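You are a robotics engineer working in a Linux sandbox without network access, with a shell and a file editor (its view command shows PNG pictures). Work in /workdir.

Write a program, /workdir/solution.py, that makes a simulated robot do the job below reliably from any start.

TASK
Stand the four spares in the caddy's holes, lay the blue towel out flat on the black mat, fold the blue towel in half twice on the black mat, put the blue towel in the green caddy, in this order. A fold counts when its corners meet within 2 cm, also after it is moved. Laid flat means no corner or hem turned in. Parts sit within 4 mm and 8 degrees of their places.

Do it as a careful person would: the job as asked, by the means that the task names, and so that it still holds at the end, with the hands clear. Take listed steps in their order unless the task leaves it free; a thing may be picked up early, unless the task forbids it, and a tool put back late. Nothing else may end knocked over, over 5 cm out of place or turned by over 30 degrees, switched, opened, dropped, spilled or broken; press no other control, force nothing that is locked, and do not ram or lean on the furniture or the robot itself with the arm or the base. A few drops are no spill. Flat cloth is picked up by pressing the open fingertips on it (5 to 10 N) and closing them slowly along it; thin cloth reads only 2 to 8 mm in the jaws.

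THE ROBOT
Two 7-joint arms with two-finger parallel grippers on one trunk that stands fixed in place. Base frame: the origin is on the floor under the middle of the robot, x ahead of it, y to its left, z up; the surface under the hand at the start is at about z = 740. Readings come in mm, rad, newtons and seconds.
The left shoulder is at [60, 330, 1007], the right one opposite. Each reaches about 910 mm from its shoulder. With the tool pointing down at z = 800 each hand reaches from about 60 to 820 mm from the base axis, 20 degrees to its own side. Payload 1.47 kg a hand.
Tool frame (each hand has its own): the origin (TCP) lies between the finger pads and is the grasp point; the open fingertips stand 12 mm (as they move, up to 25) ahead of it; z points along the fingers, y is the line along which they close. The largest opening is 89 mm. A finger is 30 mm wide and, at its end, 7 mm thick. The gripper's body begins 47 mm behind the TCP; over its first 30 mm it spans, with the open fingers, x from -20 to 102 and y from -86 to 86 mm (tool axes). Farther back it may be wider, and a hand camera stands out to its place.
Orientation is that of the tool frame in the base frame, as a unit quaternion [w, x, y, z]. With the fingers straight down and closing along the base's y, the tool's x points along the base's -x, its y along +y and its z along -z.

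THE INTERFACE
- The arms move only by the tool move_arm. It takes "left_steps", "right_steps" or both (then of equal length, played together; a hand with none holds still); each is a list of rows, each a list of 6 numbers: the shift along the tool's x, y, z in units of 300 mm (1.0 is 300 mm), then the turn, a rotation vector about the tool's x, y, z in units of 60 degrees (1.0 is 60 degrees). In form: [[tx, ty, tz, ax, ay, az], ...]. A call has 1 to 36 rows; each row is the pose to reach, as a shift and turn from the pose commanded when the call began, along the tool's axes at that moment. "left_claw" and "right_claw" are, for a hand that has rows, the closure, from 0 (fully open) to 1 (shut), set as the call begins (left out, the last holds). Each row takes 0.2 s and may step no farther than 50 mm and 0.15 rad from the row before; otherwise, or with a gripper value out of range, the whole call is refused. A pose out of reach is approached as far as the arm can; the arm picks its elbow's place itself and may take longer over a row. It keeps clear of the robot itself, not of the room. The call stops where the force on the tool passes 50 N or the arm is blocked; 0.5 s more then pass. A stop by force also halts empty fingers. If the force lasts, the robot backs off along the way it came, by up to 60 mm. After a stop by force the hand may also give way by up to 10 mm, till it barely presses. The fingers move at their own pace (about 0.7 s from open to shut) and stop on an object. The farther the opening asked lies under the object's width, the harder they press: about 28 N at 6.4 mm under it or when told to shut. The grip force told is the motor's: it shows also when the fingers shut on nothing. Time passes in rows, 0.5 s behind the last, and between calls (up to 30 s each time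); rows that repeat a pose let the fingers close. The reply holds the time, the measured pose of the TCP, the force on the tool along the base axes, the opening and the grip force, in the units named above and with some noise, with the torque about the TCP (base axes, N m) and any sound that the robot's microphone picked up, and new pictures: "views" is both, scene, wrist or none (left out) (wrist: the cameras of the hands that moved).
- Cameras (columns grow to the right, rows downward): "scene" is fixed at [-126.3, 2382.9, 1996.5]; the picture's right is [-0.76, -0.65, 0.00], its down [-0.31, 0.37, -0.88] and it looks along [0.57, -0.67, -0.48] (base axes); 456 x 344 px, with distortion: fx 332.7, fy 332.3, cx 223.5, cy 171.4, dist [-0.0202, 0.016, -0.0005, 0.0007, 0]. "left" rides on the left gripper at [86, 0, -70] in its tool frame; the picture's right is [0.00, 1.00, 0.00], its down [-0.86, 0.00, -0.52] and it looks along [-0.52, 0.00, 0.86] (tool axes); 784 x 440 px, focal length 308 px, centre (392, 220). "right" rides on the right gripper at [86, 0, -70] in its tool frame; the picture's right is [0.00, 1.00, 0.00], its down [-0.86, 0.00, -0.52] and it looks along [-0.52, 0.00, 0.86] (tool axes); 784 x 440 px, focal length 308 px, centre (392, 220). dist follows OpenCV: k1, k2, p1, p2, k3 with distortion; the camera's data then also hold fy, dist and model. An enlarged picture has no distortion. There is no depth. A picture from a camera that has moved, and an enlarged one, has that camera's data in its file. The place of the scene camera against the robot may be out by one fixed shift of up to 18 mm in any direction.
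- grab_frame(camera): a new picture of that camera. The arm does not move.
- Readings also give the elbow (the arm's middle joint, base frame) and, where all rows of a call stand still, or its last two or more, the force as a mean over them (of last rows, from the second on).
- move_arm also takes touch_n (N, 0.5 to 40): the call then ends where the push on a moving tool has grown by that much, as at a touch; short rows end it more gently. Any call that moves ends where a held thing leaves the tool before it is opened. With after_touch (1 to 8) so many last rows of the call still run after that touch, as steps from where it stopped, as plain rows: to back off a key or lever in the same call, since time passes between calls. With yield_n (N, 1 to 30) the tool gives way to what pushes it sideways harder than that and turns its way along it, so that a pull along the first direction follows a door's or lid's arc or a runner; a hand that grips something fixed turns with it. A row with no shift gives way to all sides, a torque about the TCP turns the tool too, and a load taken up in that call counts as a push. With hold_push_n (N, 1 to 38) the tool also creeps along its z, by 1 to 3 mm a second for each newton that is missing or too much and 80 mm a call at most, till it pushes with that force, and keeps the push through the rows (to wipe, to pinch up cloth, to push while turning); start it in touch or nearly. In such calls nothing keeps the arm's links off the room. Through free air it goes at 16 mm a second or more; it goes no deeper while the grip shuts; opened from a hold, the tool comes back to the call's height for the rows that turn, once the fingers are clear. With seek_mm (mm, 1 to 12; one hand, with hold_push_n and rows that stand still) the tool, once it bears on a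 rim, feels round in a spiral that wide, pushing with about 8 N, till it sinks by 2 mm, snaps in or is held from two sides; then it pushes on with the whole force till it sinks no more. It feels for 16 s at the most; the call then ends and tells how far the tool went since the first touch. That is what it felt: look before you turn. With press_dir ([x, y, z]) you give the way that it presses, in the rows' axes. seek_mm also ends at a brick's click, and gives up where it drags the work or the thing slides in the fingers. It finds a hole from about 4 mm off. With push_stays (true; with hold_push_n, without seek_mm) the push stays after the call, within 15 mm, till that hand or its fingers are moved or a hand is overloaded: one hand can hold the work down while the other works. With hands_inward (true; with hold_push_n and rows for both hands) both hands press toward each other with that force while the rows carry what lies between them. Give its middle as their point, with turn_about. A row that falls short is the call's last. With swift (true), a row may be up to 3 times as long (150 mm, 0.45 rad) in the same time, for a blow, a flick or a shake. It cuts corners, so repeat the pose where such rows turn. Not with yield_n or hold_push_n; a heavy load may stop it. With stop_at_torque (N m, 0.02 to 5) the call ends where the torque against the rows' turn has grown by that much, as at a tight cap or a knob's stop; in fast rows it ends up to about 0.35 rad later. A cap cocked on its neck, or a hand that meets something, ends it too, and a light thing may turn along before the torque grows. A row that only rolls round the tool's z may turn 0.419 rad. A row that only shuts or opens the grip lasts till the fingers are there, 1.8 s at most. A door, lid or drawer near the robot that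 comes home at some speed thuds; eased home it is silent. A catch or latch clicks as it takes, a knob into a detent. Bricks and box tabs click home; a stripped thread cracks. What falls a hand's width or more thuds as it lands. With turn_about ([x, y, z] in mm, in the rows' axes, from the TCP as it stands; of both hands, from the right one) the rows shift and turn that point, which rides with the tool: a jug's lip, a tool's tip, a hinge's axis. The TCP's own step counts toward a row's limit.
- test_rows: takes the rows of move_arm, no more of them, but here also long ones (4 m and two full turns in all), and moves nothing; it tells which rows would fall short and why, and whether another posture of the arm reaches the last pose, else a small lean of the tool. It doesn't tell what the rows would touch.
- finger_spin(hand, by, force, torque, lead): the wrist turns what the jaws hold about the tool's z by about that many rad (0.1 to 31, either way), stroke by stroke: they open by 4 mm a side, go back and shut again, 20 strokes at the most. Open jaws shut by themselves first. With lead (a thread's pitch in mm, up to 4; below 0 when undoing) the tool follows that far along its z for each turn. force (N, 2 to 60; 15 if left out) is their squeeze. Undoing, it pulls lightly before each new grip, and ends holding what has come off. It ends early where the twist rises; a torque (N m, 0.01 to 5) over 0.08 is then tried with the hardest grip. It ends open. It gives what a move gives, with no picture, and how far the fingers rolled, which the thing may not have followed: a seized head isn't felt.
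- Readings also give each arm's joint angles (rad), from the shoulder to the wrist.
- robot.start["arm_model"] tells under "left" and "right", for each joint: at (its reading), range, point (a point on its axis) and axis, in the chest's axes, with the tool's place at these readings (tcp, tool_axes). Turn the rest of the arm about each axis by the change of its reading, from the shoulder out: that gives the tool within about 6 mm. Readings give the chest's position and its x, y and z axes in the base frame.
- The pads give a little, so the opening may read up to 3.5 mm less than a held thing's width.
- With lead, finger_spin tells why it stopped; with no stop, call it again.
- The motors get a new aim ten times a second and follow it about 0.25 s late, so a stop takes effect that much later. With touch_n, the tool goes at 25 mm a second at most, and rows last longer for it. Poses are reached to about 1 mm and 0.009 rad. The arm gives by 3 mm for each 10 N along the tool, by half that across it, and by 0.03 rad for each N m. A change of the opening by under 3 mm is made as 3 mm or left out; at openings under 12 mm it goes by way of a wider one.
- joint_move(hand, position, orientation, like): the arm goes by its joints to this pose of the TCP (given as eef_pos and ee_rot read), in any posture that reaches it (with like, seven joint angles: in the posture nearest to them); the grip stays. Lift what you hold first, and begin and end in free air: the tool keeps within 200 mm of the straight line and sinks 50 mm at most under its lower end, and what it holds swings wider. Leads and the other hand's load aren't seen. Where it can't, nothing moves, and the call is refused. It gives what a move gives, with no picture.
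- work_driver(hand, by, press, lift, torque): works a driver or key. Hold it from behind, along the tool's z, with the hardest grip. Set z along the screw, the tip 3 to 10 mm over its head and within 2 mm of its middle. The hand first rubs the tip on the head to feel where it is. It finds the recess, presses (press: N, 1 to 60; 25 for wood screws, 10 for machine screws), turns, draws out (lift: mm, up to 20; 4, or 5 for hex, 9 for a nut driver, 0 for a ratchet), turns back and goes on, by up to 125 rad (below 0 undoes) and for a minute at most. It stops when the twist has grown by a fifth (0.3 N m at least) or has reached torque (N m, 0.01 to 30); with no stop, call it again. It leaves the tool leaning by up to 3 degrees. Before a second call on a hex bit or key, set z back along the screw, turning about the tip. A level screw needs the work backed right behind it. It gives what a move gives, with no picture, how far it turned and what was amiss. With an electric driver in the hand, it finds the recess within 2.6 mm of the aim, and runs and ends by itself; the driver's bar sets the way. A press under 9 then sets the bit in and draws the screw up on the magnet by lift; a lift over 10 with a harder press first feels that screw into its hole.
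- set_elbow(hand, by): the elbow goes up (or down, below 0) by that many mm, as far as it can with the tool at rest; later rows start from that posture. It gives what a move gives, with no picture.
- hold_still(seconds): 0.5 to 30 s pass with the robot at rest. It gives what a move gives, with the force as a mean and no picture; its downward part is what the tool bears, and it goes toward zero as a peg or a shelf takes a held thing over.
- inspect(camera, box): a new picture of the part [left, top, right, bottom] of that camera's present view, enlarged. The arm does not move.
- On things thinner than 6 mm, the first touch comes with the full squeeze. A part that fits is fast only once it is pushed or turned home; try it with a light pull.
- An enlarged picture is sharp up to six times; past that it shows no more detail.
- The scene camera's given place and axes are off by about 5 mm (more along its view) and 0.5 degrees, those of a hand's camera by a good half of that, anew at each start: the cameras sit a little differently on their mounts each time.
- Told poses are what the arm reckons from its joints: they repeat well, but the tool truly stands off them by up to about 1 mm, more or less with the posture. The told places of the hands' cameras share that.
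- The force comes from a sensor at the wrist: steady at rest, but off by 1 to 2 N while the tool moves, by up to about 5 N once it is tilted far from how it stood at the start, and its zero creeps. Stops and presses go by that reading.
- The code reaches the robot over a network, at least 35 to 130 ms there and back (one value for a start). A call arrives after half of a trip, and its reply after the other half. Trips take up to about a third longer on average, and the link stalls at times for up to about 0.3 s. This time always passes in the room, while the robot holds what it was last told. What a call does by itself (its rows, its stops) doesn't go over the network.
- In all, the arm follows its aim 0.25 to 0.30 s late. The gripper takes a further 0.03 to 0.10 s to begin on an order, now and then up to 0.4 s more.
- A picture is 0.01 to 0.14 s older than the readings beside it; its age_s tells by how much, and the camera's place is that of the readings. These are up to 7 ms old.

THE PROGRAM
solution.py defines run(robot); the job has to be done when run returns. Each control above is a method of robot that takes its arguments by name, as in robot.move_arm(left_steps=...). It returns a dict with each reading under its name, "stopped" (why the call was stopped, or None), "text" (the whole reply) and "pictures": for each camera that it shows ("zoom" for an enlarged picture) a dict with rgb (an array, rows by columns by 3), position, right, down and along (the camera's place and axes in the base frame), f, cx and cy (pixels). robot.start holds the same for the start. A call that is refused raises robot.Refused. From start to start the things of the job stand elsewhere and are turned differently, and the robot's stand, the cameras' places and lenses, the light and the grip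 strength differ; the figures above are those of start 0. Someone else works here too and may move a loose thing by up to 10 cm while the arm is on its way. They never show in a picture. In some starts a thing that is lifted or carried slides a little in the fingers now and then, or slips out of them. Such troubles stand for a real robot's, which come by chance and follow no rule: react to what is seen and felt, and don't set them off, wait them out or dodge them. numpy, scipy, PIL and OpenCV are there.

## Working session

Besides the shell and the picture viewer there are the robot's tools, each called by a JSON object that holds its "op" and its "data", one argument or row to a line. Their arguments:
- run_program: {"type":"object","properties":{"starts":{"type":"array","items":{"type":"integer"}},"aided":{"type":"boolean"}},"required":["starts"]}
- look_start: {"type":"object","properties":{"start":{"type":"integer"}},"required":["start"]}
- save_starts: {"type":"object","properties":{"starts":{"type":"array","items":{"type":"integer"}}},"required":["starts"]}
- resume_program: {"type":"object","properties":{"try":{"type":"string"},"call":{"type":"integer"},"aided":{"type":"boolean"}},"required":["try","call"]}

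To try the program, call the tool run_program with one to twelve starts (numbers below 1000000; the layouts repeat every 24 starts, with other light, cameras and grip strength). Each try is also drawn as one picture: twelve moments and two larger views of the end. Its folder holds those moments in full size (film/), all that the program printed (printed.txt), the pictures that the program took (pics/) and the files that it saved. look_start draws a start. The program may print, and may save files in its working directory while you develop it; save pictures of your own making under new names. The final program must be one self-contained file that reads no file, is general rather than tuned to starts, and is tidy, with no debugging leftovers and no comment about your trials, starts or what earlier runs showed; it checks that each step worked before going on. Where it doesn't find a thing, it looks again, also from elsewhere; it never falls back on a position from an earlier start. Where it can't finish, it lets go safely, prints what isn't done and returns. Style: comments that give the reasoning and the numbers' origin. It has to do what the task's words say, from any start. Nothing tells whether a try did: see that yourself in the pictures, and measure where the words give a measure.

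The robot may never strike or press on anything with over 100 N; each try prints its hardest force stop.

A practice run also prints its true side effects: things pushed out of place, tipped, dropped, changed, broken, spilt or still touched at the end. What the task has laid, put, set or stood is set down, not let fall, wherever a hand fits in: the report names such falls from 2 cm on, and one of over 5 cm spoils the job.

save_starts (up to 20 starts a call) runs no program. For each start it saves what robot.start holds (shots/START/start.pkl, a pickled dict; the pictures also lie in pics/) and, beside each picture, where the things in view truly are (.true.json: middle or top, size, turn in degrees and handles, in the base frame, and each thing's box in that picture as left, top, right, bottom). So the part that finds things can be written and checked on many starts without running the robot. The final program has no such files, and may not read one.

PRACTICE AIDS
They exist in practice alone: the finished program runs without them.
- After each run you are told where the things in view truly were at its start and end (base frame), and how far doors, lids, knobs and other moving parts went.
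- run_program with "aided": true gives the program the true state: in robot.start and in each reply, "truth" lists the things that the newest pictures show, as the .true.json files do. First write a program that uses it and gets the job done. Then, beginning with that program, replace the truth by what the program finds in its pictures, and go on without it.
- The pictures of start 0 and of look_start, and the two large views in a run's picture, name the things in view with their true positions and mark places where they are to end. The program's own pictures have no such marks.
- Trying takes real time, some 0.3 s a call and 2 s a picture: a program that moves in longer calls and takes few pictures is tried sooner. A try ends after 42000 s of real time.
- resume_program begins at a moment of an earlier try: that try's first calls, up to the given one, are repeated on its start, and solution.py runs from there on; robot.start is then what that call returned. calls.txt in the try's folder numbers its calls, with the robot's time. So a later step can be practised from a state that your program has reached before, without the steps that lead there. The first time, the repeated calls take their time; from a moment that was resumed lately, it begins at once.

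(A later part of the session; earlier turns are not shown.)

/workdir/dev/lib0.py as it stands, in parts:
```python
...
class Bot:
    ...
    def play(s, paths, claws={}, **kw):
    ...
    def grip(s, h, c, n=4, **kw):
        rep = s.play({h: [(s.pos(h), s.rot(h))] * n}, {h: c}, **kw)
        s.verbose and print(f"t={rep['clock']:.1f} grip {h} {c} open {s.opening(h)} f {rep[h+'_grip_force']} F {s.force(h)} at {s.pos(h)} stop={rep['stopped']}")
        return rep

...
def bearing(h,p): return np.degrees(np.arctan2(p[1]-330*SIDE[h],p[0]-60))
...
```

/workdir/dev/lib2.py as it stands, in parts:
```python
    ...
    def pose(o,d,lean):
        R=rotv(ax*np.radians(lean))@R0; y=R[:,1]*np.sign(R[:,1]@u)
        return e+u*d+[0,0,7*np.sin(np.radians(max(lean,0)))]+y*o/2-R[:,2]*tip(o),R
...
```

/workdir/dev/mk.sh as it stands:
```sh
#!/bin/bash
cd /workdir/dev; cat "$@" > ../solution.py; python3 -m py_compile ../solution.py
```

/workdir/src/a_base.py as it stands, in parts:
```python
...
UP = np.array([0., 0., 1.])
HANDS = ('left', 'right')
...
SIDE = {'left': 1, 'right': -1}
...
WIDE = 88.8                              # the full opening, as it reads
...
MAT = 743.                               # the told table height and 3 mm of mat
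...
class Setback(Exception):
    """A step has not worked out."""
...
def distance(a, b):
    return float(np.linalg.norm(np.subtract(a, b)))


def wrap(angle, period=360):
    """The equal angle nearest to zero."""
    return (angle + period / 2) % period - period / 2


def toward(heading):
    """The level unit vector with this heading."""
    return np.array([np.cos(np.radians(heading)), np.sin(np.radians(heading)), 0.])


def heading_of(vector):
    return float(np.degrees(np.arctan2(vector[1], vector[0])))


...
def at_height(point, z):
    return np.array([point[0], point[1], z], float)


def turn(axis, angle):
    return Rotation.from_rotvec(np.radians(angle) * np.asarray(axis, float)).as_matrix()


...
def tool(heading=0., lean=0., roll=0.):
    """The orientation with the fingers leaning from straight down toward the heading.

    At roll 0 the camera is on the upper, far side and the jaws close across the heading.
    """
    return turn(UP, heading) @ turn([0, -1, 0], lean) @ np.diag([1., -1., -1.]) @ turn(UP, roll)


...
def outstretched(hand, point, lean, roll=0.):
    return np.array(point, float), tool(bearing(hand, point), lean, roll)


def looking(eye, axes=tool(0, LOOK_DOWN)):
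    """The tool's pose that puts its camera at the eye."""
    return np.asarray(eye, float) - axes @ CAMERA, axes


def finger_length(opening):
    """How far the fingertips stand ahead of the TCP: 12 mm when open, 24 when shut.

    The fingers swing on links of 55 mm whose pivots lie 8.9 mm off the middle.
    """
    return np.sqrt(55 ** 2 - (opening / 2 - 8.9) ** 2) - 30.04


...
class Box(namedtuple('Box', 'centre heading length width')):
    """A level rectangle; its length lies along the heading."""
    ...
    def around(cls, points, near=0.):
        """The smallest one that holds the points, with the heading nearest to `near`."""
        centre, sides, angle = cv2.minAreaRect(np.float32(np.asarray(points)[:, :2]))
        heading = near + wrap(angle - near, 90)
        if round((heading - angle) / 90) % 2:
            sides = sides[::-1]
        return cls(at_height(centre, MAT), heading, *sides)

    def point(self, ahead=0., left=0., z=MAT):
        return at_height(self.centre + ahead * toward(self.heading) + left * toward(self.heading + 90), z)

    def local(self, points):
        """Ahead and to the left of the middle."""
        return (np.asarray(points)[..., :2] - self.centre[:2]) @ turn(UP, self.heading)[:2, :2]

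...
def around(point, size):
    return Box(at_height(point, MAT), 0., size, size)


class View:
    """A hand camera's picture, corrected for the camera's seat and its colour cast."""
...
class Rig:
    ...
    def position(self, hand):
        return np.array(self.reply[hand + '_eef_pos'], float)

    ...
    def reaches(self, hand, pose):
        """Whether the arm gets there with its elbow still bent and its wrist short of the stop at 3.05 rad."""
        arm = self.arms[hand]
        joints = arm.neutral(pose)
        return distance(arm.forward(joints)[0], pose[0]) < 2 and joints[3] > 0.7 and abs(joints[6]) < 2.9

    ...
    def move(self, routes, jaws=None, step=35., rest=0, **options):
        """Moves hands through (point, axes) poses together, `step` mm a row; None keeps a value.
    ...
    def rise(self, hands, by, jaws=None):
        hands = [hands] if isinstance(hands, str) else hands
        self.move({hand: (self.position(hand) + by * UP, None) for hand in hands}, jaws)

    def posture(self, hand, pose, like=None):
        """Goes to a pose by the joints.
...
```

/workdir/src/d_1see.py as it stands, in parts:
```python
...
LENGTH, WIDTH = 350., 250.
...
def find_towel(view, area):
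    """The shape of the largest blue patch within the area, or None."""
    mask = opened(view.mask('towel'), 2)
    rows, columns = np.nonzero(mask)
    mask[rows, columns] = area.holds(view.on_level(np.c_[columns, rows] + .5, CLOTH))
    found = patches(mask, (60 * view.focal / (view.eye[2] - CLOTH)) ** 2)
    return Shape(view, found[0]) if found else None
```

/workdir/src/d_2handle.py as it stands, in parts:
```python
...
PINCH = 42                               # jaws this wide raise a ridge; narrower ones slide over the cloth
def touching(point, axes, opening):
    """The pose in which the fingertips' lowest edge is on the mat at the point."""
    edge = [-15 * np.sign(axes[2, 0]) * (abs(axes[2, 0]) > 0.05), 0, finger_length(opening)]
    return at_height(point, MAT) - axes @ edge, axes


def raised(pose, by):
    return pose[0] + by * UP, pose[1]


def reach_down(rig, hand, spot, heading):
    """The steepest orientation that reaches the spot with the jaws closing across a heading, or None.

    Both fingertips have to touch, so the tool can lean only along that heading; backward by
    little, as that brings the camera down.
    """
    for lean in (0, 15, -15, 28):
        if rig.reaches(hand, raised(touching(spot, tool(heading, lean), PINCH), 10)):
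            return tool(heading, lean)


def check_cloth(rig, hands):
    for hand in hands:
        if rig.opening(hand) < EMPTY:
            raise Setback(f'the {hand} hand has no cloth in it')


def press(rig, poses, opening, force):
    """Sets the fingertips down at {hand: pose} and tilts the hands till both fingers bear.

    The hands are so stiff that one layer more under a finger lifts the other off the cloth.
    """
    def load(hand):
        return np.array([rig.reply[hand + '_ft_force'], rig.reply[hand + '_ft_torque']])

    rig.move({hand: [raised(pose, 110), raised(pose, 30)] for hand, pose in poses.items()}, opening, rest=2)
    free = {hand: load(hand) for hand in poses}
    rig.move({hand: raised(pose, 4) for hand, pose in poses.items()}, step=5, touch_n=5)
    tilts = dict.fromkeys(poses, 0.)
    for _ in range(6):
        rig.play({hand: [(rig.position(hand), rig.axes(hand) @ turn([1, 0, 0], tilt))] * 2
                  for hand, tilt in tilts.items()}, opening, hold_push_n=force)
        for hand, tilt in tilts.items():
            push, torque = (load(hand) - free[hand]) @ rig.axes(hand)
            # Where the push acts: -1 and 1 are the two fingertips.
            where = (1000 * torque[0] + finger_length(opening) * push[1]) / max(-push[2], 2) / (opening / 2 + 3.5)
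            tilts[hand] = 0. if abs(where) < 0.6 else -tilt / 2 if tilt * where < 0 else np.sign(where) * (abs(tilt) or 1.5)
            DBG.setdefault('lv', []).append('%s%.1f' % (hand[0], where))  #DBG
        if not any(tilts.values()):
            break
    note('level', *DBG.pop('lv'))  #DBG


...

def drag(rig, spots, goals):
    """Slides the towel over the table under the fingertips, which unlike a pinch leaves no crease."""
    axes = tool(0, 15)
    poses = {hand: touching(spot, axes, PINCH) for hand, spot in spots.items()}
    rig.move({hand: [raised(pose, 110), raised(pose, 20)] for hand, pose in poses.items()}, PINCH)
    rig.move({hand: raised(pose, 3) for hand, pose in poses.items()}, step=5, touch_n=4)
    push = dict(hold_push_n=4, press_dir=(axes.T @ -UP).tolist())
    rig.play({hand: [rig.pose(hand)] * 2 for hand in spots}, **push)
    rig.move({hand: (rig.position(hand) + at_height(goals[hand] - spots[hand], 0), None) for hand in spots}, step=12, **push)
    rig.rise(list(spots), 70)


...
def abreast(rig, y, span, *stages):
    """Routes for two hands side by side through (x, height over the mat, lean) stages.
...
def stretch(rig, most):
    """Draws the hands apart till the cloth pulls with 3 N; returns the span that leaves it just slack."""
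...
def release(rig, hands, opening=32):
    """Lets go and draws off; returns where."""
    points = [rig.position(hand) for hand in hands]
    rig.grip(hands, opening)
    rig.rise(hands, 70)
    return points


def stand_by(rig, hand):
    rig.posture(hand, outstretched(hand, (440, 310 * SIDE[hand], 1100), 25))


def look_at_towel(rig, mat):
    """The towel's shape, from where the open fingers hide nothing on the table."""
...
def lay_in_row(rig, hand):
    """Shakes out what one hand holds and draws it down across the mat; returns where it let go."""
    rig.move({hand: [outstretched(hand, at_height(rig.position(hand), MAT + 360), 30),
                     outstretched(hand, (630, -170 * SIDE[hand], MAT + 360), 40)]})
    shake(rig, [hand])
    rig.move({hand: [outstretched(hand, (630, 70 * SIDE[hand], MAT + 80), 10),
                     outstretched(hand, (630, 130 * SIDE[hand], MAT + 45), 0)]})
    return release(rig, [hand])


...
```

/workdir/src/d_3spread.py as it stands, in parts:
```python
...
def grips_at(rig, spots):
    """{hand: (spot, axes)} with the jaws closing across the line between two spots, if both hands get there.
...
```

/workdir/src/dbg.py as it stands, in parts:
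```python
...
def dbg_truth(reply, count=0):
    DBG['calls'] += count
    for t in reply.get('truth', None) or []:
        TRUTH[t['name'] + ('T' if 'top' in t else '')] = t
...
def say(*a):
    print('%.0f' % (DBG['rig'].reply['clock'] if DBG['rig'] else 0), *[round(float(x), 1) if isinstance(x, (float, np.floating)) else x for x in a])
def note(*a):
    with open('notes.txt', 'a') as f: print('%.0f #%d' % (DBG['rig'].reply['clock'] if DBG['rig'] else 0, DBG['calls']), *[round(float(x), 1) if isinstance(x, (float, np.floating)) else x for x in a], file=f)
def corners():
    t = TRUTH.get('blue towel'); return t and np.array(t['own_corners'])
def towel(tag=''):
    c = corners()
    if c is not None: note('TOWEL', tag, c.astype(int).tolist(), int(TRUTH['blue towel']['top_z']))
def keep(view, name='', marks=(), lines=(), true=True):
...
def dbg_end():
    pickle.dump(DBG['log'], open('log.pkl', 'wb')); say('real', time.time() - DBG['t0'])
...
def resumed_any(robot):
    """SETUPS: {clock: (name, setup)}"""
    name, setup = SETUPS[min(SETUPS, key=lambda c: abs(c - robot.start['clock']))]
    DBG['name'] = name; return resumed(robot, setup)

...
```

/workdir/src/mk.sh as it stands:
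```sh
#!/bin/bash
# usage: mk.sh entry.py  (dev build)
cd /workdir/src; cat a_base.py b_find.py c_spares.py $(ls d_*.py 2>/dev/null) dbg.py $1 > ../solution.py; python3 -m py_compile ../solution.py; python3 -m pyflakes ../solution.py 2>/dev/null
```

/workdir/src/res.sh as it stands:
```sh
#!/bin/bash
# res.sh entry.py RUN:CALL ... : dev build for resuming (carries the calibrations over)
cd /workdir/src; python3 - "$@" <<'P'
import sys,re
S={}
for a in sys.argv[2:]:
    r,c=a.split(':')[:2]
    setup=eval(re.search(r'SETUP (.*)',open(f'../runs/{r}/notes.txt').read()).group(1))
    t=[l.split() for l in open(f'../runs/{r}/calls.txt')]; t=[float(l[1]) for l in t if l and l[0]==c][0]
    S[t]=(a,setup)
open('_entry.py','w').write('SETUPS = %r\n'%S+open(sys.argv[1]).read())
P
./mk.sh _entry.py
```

View /tmp/b.png

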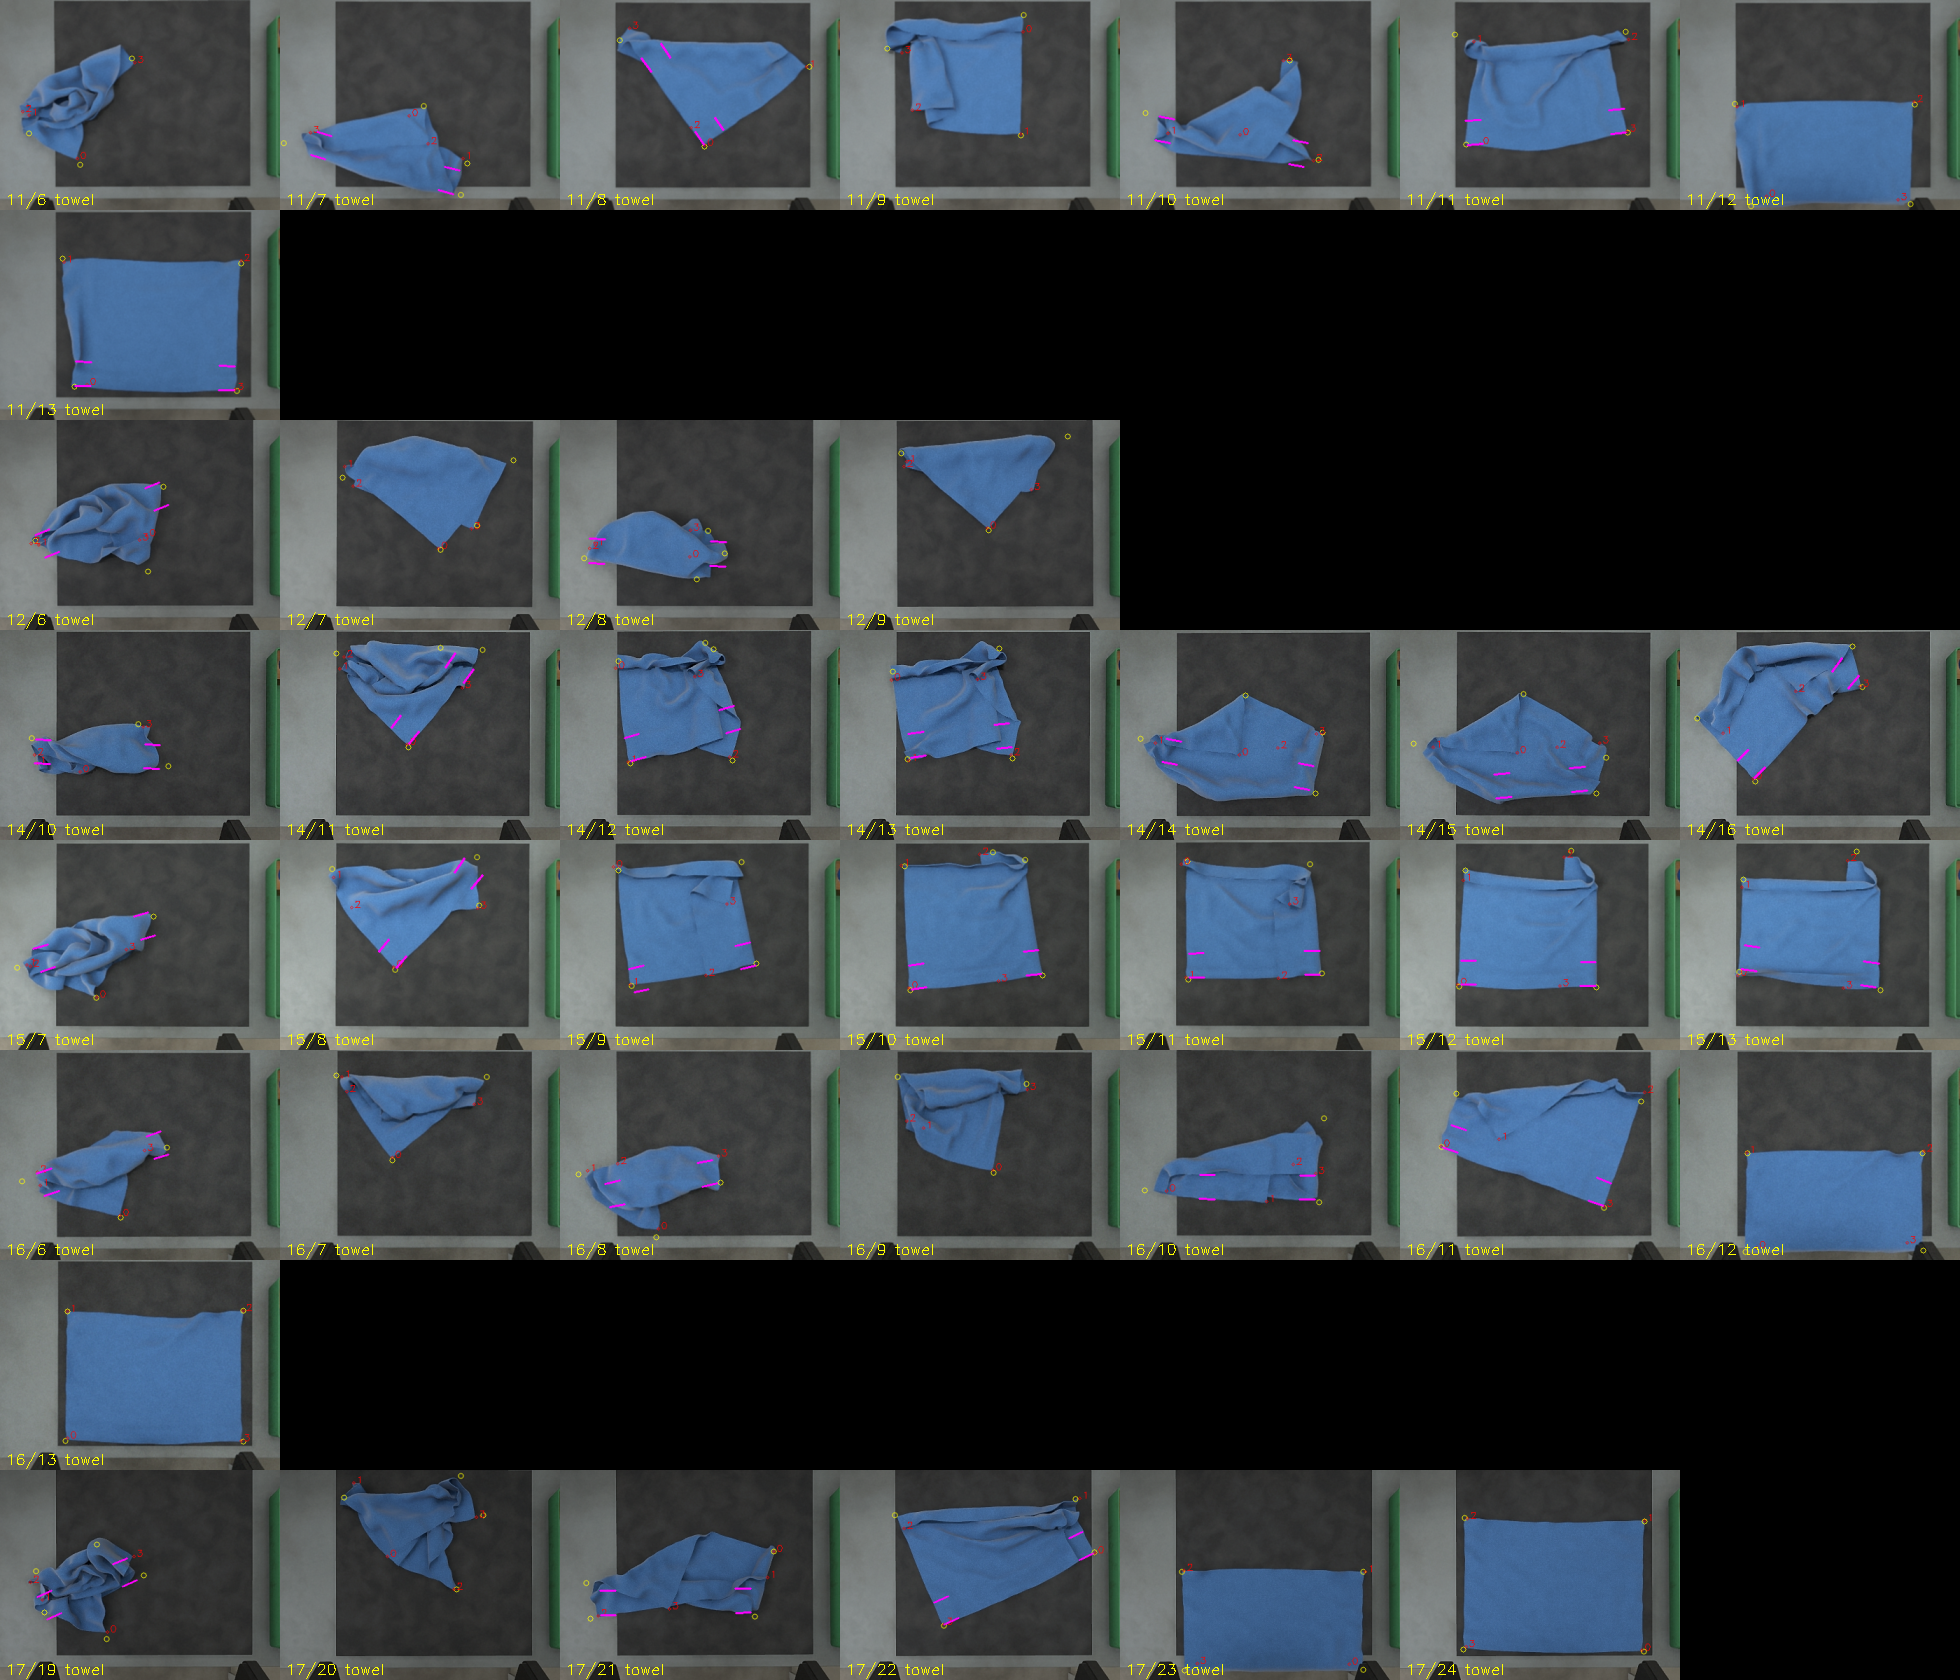

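View /tmp/a.png

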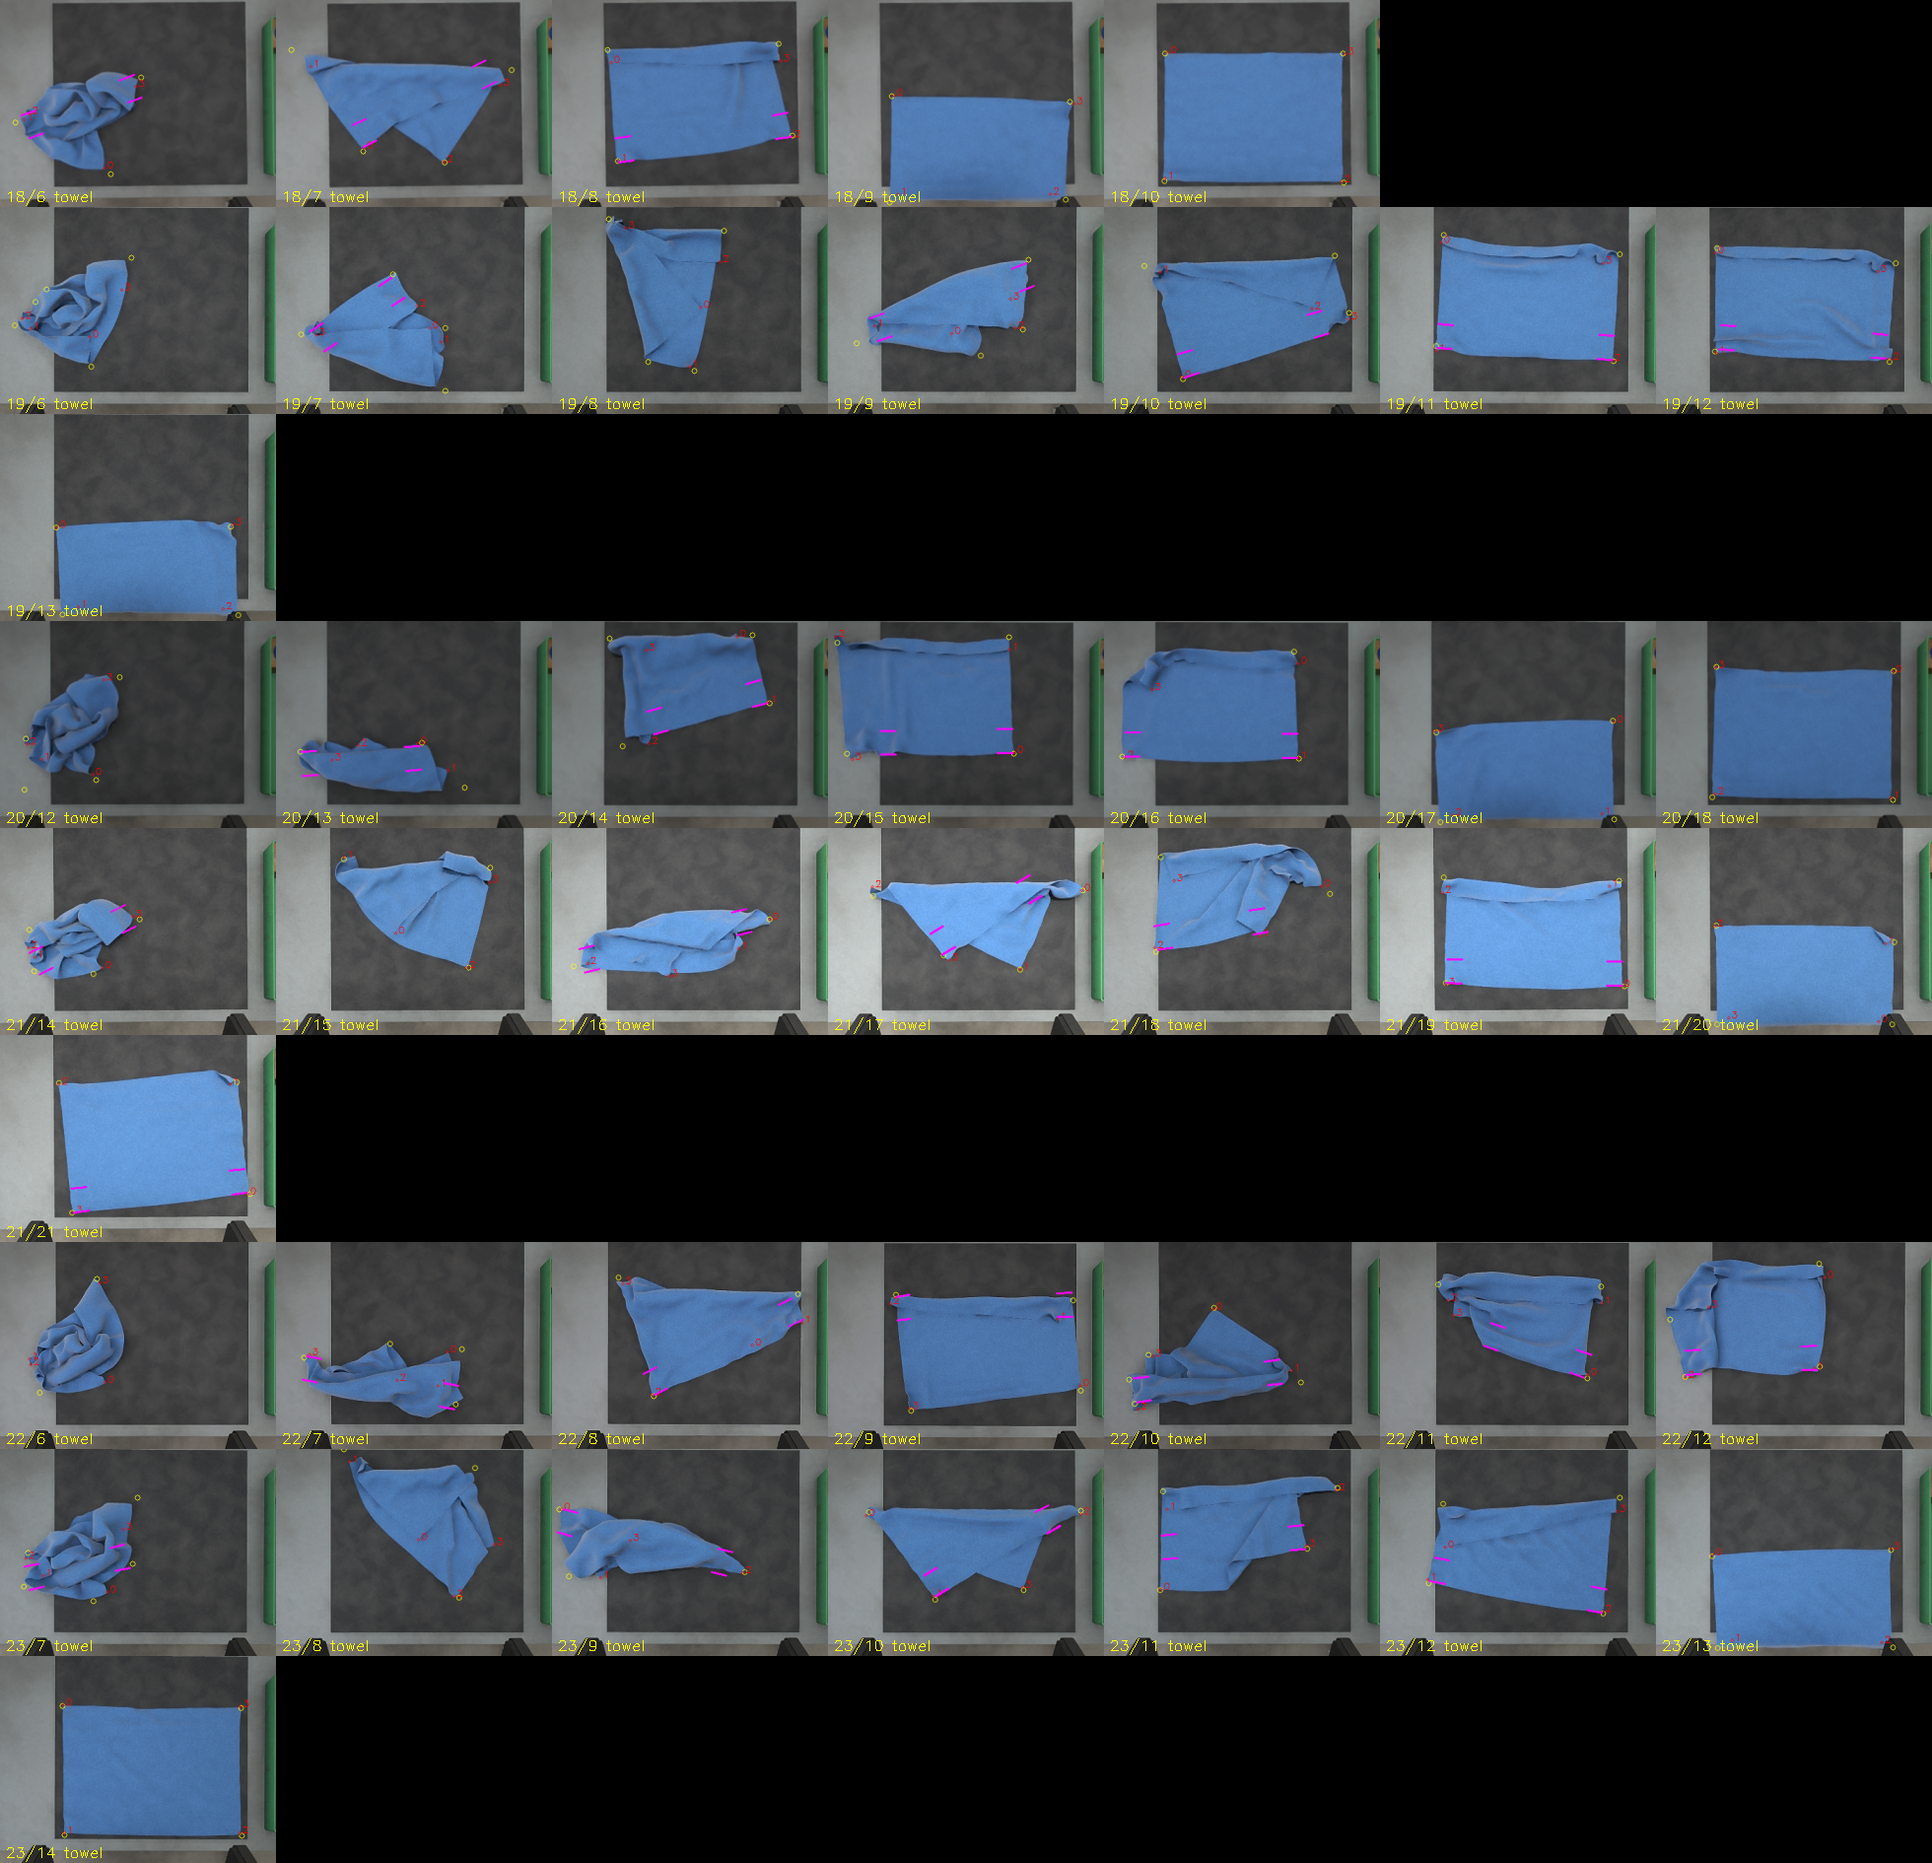

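```bash
cd /workdir/src; python3 - <<'P'
s=open('d_2handle.py').read()
old=s[s.index('def reach_down'):s.index('def check_cloth')]
s=s.replace(old,'''def reach_down(rig, hand, spot, heading):
    """The steepest orientation that reaches the spot with the jaws closing across a heading, or None.

    Both fingertips have to touch, so the tool can lean only along that heading; backward by
    little, as that brings the camera down. Far out, the heading has to give way toward the arm's.
    """
    toward_arm = wrap(bearing(hand, spot) - heading)
    for give, lean in ((0, 0), (0, 15), (0, -15), (0, 28), (25, 28), (50, 28), (75, 28)):
        axes = tool(heading + np.clip(toward_arm, -give, give), lean)
        if rig.reaches(hand, raised(touching(spot, axes, PINCH), 10)):
            return axes


''')
old=s[s.index('def press'):s.index('def drag')]
s=s.replace(old,'''def gather(rig, spots, openings, force):
    """Presses the fingertips on the cloth at {hand: (point, axes)}, closes them along it and lifts it.

    The hands are so stiff that one layer more under a finger takes the other off the cloth, so at
    each of the openings they are tilted till both fingers bear.
    """
    def load(hand):
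        return np.array([rig.reply[hand + '_ft_force'], rig.reply[hand + '_ft_torque']])

    poses = {hand: touching(*spot, openings[0]) for hand, spot in spots.items()}
    rig.move({hand: [raised(pose, 110), raised(pose, 35)] for hand, pose in poses.items()}, openings[0], rest=2)
    free = {hand: load(hand) for hand in poses}
    rig.move({hand: raised(pose, 4) for hand, pose in poses.items()}, step=5, touch_n=force - 2)
    for opening in openings:
        tilts = dict.fromkeys(poses, 0.)
        for _ in range(6):
            rig.play({hand: [(rig.position(hand), rig.axes(hand) @ turn([1, 0, 0], tilt))] * 2
                      for hand, tilt in tilts.items()}, opening, hold_push_n=force)
            for hand, tilt in tilts.items():
                push, torque = (load(hand) - free[hand]) @ rig.axes(hand)
                # Where the push acts: -1 and 1 are the two fingertips.
                where = (1000 * torque[0] + finger_length(opening) * push[1]) / max(-push[2], 2) / (opening / 2 + 3.5)
                tilt = -tilt / 2 if tilt * where < 0 else np.sign(where) * (abs(tilt) or 65 / opening)
                tilts[hand] = tilt * (abs(where) > 0.6)
                DBG.setdefault('lv', []).append('%s%.1f' % (hand[0], where))  #DBG
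            if not any(tilts.values()):
                break
        note('level', opening, *DBG.pop('lv'), [rig.axes(h)[2, 1] * 57.3 for h in poses])  #DBG
        if DBG.get('watch'): zoom(rig, 'right', 'o%d' % opening)  #DBG
    rig.play({hand: [rig.pose(hand)] * 2 for hand in spots}, 0, hold_push_n=force)
    rig.rise(list(spots), 40)
    note('pinch', [rig.opening(hand) for hand in spots]); towel('pinched')  #DBG
    check_cloth(rig, spots)


def pinch(rig, spots):
    """Takes up the top layer as a ridge."""
    gather(rig, spots, [PINCH], 8)


def scrape(rig, edge, inward):
    """Takes up all layers at an edge with the right hand: one finger pushes the edge along the mat."""
    heading = wrap(heading_of(inward) - 90, 180)
    axes = turn(np.cross(inward, UP), 4) @ tool(heading)
    gather(rig, {'right': (edge + 36 * inward, axes)}, [86, 64, 44], 6)


''')
s=s.replace('''    rig.move({hand: [outstretched(hand, at_height(rig.position(hand), MAT + 360), 30),
                     outstretched(hand, (630, -170 * SIDE[hand], MAT + 360), 40)]})''','''    rig.move({hand: [outstretched(hand, (620, rig.position(hand)[1], MAT + 330), 20),
                     outstretched(hand, (610, -150 * SIDE[hand], MAT + 360), 30)]})''')
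s=s.replace("outstretched(hand, (630, 70 * SIDE[hand], MAT + 80), 10)","outstretched(hand, (620, 70 * SIDE[hand], MAT + 80), 10)").replace("(630, 130 * SIDE","(620, 130 * SIDE")
open('d_2handle.py','w').write(s)

d=open('dbg.py').read()
d+='''
def zoom(rig, hand, name, box=(232, 100, 552, 340)):
    r = rig.robot.inspect(camera=hand, box=list(box)); dbg_truth(r, 1); keep(View(r['pictures']['zoom'], rig.shift[hand], rig.gains[hand]), name); towel(name)
def gaps(tag):
    c = corners()
    if c is None: return
    pairs = ((0, 1), (2, 3)) if tag == 'fold1' else list(combinations(range(4), 2))
    g = max(distance(c[a], c[b]) for a, b in pairs); note('GAP', tag, g, (c - c.mean(0)).astype(int).tolist()); DBG.setdefault('gaps', []).append((tag, int(g)))
'''
open('dbg.py','w').write(d)
P
cat > d_4fold.py <<'P'


# ---------------------------------------------------------------------------------- folding

def look_closely(rig, mat, point, height=260):
    """The towel's shape from straight above a point."""
    stand_by(rig, 'left')
    rig.posture('right', looking(at_height(point, MAT + height) - [45, 0, 0]))
    rig.grip('right', WIDE)
    shape = find_towel(rig.view('right'), around(point, 420))
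    if shape is None:
        raise Setback('the towel is not to be seen')
    keep(shape.view, 'close', [c.point for c in shape.corners]); towel()  #DBG
    note('box', Box.around(shape.outline))  #DBG
    return shape


def fold_once(rig, mat, shape):
    """Pinches up the towel's middle line, so that its halves hang side by side, and lays them down."""
    box = Box.around([corner.point for corner in shape.corners])
    spots = []
    for side in (1, -1):
        ends = sorted(shape.corners, key=lambda corner: -side * box.local(corner.point)[1])[:2]
        spots.append(np.mean([corner.point for corner in ends], 0) - 17 * side * toward(box.heading + 90))
    grips = grips_at(rig, spots)
    if grips is None:
        raise Setback('the middle of the towel is out of reach')
    pinch(rig, grips)
    y, near = mat.centre[1], mat.point(-mat.length / 2)[0]
    rig.move(abreast(rig, y, distance(*spots) - 15, (box.centre[0], 175, 0)))
    span = stretch(rig, LENGTH)
    rig.move(abreast(rig, y, span, (near + 225, 160, 15), (near + 215, 135, 15)), rest=2)
    towel('hung')  #DBG
    rig.move(abreast(rig, y, span, (near + 135, 70, 15), (near + 75, 38, 20)), step=20)
    check_cloth(rig, HANDS)
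    release(rig, HANDS)


def fold_again(rig, mat, shape):
    strip = Box.around(shape.outline)
    scrape(rig, strip.point(0, -strip.width / 2), toward(strip.heading + 90))
    x, y = strip.centre[0], mat.centre[1] - 120
    axes = tool(0, 0)

    def route(*stages):
        return {'right': [(np.array([x, y + left, MAT + height]), axes) for left, height in stages]}

    rig.move(route((60, 200), (60, 345), (-20, 345)), rest=2)
    keep(rig.view('right'), 'hung'); towel('hung')  #DBG
    rig.move(route((15, 307), (185, 150)), step=20)
    view = rig.view('right')
    keep(view, 'half'); towel('half')  #DBG
    end = corners()[np.argsort(corners()[:, 2])[:2]].mean(0); note('end', end)  #DBG
    x, y = end[0], end[1]
    rig.move(route((150, 140), (110, 95), (DBG.get('stop', 52), 37)), step=15)
    keep(rig.view('right'), 'down'); towel('down')  #DBG
    rig.grip('right', 80)
    keep(rig.view('right'), 'open'); towel('open')  #DBG
    rig.rise('right', 70)
P
cat > e2.py <<'P'
def run(robot):
    rig, mat = resumed_any(robot)
    try:
        shape = look_at_towel(rig, mat)
        fold_once(rig, mat, shape)
        shape = look_closely(rig, mat, mat.point(-60)); gaps('fold1')
        DBG['watch'] = True
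        fold_again(rig, mat, shape)
        shape = look_closely(rig, mat, mat.point(-60, -35), 220); gaps('fold2')
    except Setback as e: say('SETBACK', e)
    finally: say(DBG.get('gaps')); dbg_end()
P
tail -2 ../runs/062_start18/calls.txt; ./res.sh e2.py 062_start18:171
```

```text
170 301.8 s move_arm
171 301.8 s grab_frame
```

{"op": "resume_program", "data": {
  "try": "062_start18",
  "call": 171,
  "aided": true
}}

```text
start 18: the program ran to its end; ended at 369 s after 46 calls; force stops 0; side effects: none; picture: runs/063_start18/film.png
truly, at the start (base frame, mm): grease pot middle [747.0, -139.0, 770.0], turned -97.0 degrees; oil phial middle [660.0, -145.0, 785.0], turned -76.0 degrees; plug carton middle [686.0, -212.0, 780.0], turned -85.0 degrees; tube spanner middle [609.0, -142.0, 778.0], turned -120.0 degrees; blue towel middle [727.0, 218.0, 759.0], its own corners [[699.0, 221.0, 741.0], [672.0, 152.0, 765.0], [665.0, 182.0, 772.0], [830.0, 277.0, 741.0]], 23% lying open; black mat top [690.0, -85.0, 743.0], turned -90.0 degrees; green caddy top [648.0, -405.0, 744.0], turned -90.0 degrees; green caddy middle [675.0, -405.0, 757.0], turned -90.0 degrees
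truly, at the end (base frame, mm): grease pot middle [795.0, -340.0, 771.0], turned -107.0 degrees; oil phial middle [796.0, -392.0, 786.0], turned -84.0 degrees; plug carton middle [795.0, -434.0, 781.0], turned -89.0 degrees; tube spanner middle [795.0, -473.0, 779.0], turned -150.0 degrees; blue towel middle [647.0, -133.0, 754.0], its own corners [[688.0, -194.0, 744.0], [663.0, -213.0, 751.0], [735.0, -151.0, 744.0], [729.0, -166.0, 744.0]], 29% lying open; black mat top [690.0, -85.0, 743.0], turned -90.0 degrees; green caddy top [648.0, -405.0, 744.0], turned -90.0 degrees; green caddy middle [675.0, -405.0, 757.0], turned -90.0 degrees
369 [('fold1', 13), ('fold2', 95)]
369 real 875.6
```

```bash
cd /workdir; cat runs/063_start18/notes.txt; ls src dev; wc -l src/*.py
```

```text
302 #0 SETUP {'mat': [[686.9, -82.1, 743.0], 0.6, 368.6, 389.8], 'shift': {'left': [1.5, 2.17, -2.44], 'right': [0.03, -2.98, 1.64]}, 'gains': {'left': [0.9739999771118164, 1.0049999952316284, 1.0219999551773071], 'right': [1.00600004196167, 0.9890000224113464, 1.00600004196167]}}
304 #4 TOWEL  [[772, 92, 744], [519, 97, 744], [513, -259, 744], [768, -262, 750]] 751
313 #8 level 42 l0.8 r-0.6 l-0.1 r0.1 [np.float64(-0.7292740819872346), np.float64(0.8916811617106787)]
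319 #10 pinch [2.4, 2.4]
319 #10 TOWEL pinched [[749, 94, 744], [537, 96, 744], [534, -261, 744], [748, -262, 752]] 786
322 #12 span 332.6 [2.4, 2.4]
324 #13 TOWEL hung [[752, 94, 744], [745, 96, 747], [746, -260, 745], [756, -260, 748]] 864
335 #20 TOWEL  [[696, 95, 761], [690, 96, 757], [701, -260, 745], [699, -260, 758]] 761
335 #20 box Box(centre=array([639.1, -80.5, 743. ]), heading=1.1613919734954834, length=136.96131896972656, width=376.38519287109375)
335 #20 GAP fold1 13.2 [[0, 177, 5], [-6, 178, 1], [4, -177, -10], [2, -177, 2]]
344 #26 level 86 r-0.8 r-0.8 r-0.9 r-0.5 [np.float64(-1.7178623200721412)]
344 #27 TOWEL o86 [[696, 95, 761], [690, 96, 757], [701, -260, 745], [699, -260, 758]] 761
346 #28 level 64 r-0.0 [np.float64(-1.605069294419557)]
346 #29 TOWEL o64 [[706, 78, 757], [691, 94, 756], [701, -260, 744], [693, -271, 748]] 764
348 #30 level 44 r0.5 [np.float64(-2.0573107832553674)]
348 #31 TOWEL o44 [[705, 76, 757], [689, 93, 757], [700, -258, 744], [693, -261, 745]] 770
351 #33 pinch [3.5]
351 #33 TOWEL pinched [[707, 60, 754], [686, 85, 757], [697, -246, 779], [691, -246, 775]] 808
355 #35 TOWEL hung [[688, -189, 769], [662, -208, 751], [696, -228, 1062], [688, -233, 1058]] 1093
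359 #37 TOWEL half [[688, -194, 744], [663, -212, 751], [695, -30, 868], [686, -31, 863]] 898
359 #37 end [ 675.5 -203.   747.5]
363 #39 TOWEL down [[688, -194, 744], [663, -213, 751], [733, -157, 752], [725, -162, 749]] 796
364 #41 TOWEL open [[688, -194, 744], [663, -213, 751], [735, -151, 744], [728, -167, 744]] 794
369 #46 TOWEL  [[688, -194, 744], [663, -213, 751], [735, -151, 744], [729, -166, 744]] 794
369 #46 box Box(centre=array([ 657.1, -141.3,  743. ]), heading=8.79432487487793, length=169.88702392578125, width=210.39927673339844)
369 #46 GAP fold2 95.3 [[-15, -13, -1], [-40, -32, 5], [31, 30, -1], [25, 15, -1]]
dev:
both.sh
c1.py
c2.py
c3.py
c4.py
crop.py
e1.py
e10.py
e11.py
e12.py
e13.py
e14.py
e15.py
e16.py
e17.py
e18.py
e19.py
e2.py
e20.py
e21.py
e22.py
e23.py
e24.py
e25.py
e26.py
e27.py
e28.py
e29.py
e3.py
e30.py
e31.py
e32.py
e33.py
e4.py
e5.py
e6.py
e7.py
e8.py
e9.py
fm.py
k1.py
k2.py
k3.py
k4.py
k5.py
k6.py
k7.py
lg.py
lib0.py
lib1.py
lib2.py
m1.py
m2.py
m3.py
m4.py
mk.sh
mock.py
old_d1_air.py
old_d2_air.py
old_d2_pleat.py
pin.py
pol.py
sh.py
sim.py
tc.py
tp.py
tv.py
viz.py

src:
_entry.py
a_base.py
b_find.py
c_spares.py
d_1see.py
d_2handle.py
d_3spread.py
d_4fold.py
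dbg.py
e1.py
e2.py
mk.sh
res.sh
t1.py
t2.py
t3.py
t4.py
t5.py
   12 src/_entry.py
  426 src/a_base.py
  173 src/b_find.py
  250 src/c_spares.py
  111 src/d_1see.py
  176 src/d_2handle.py
  167 src/d_3spread.py
   59 src/d_4fold.py
   79 src/dbg.py
   67 src/e1.py
   11 src/e2.py
   19 src/t1.py
    6 src/t2.py
   10 src/t3.py
    5 src/t4.py
   19 src/t5.py
 1590 total
```

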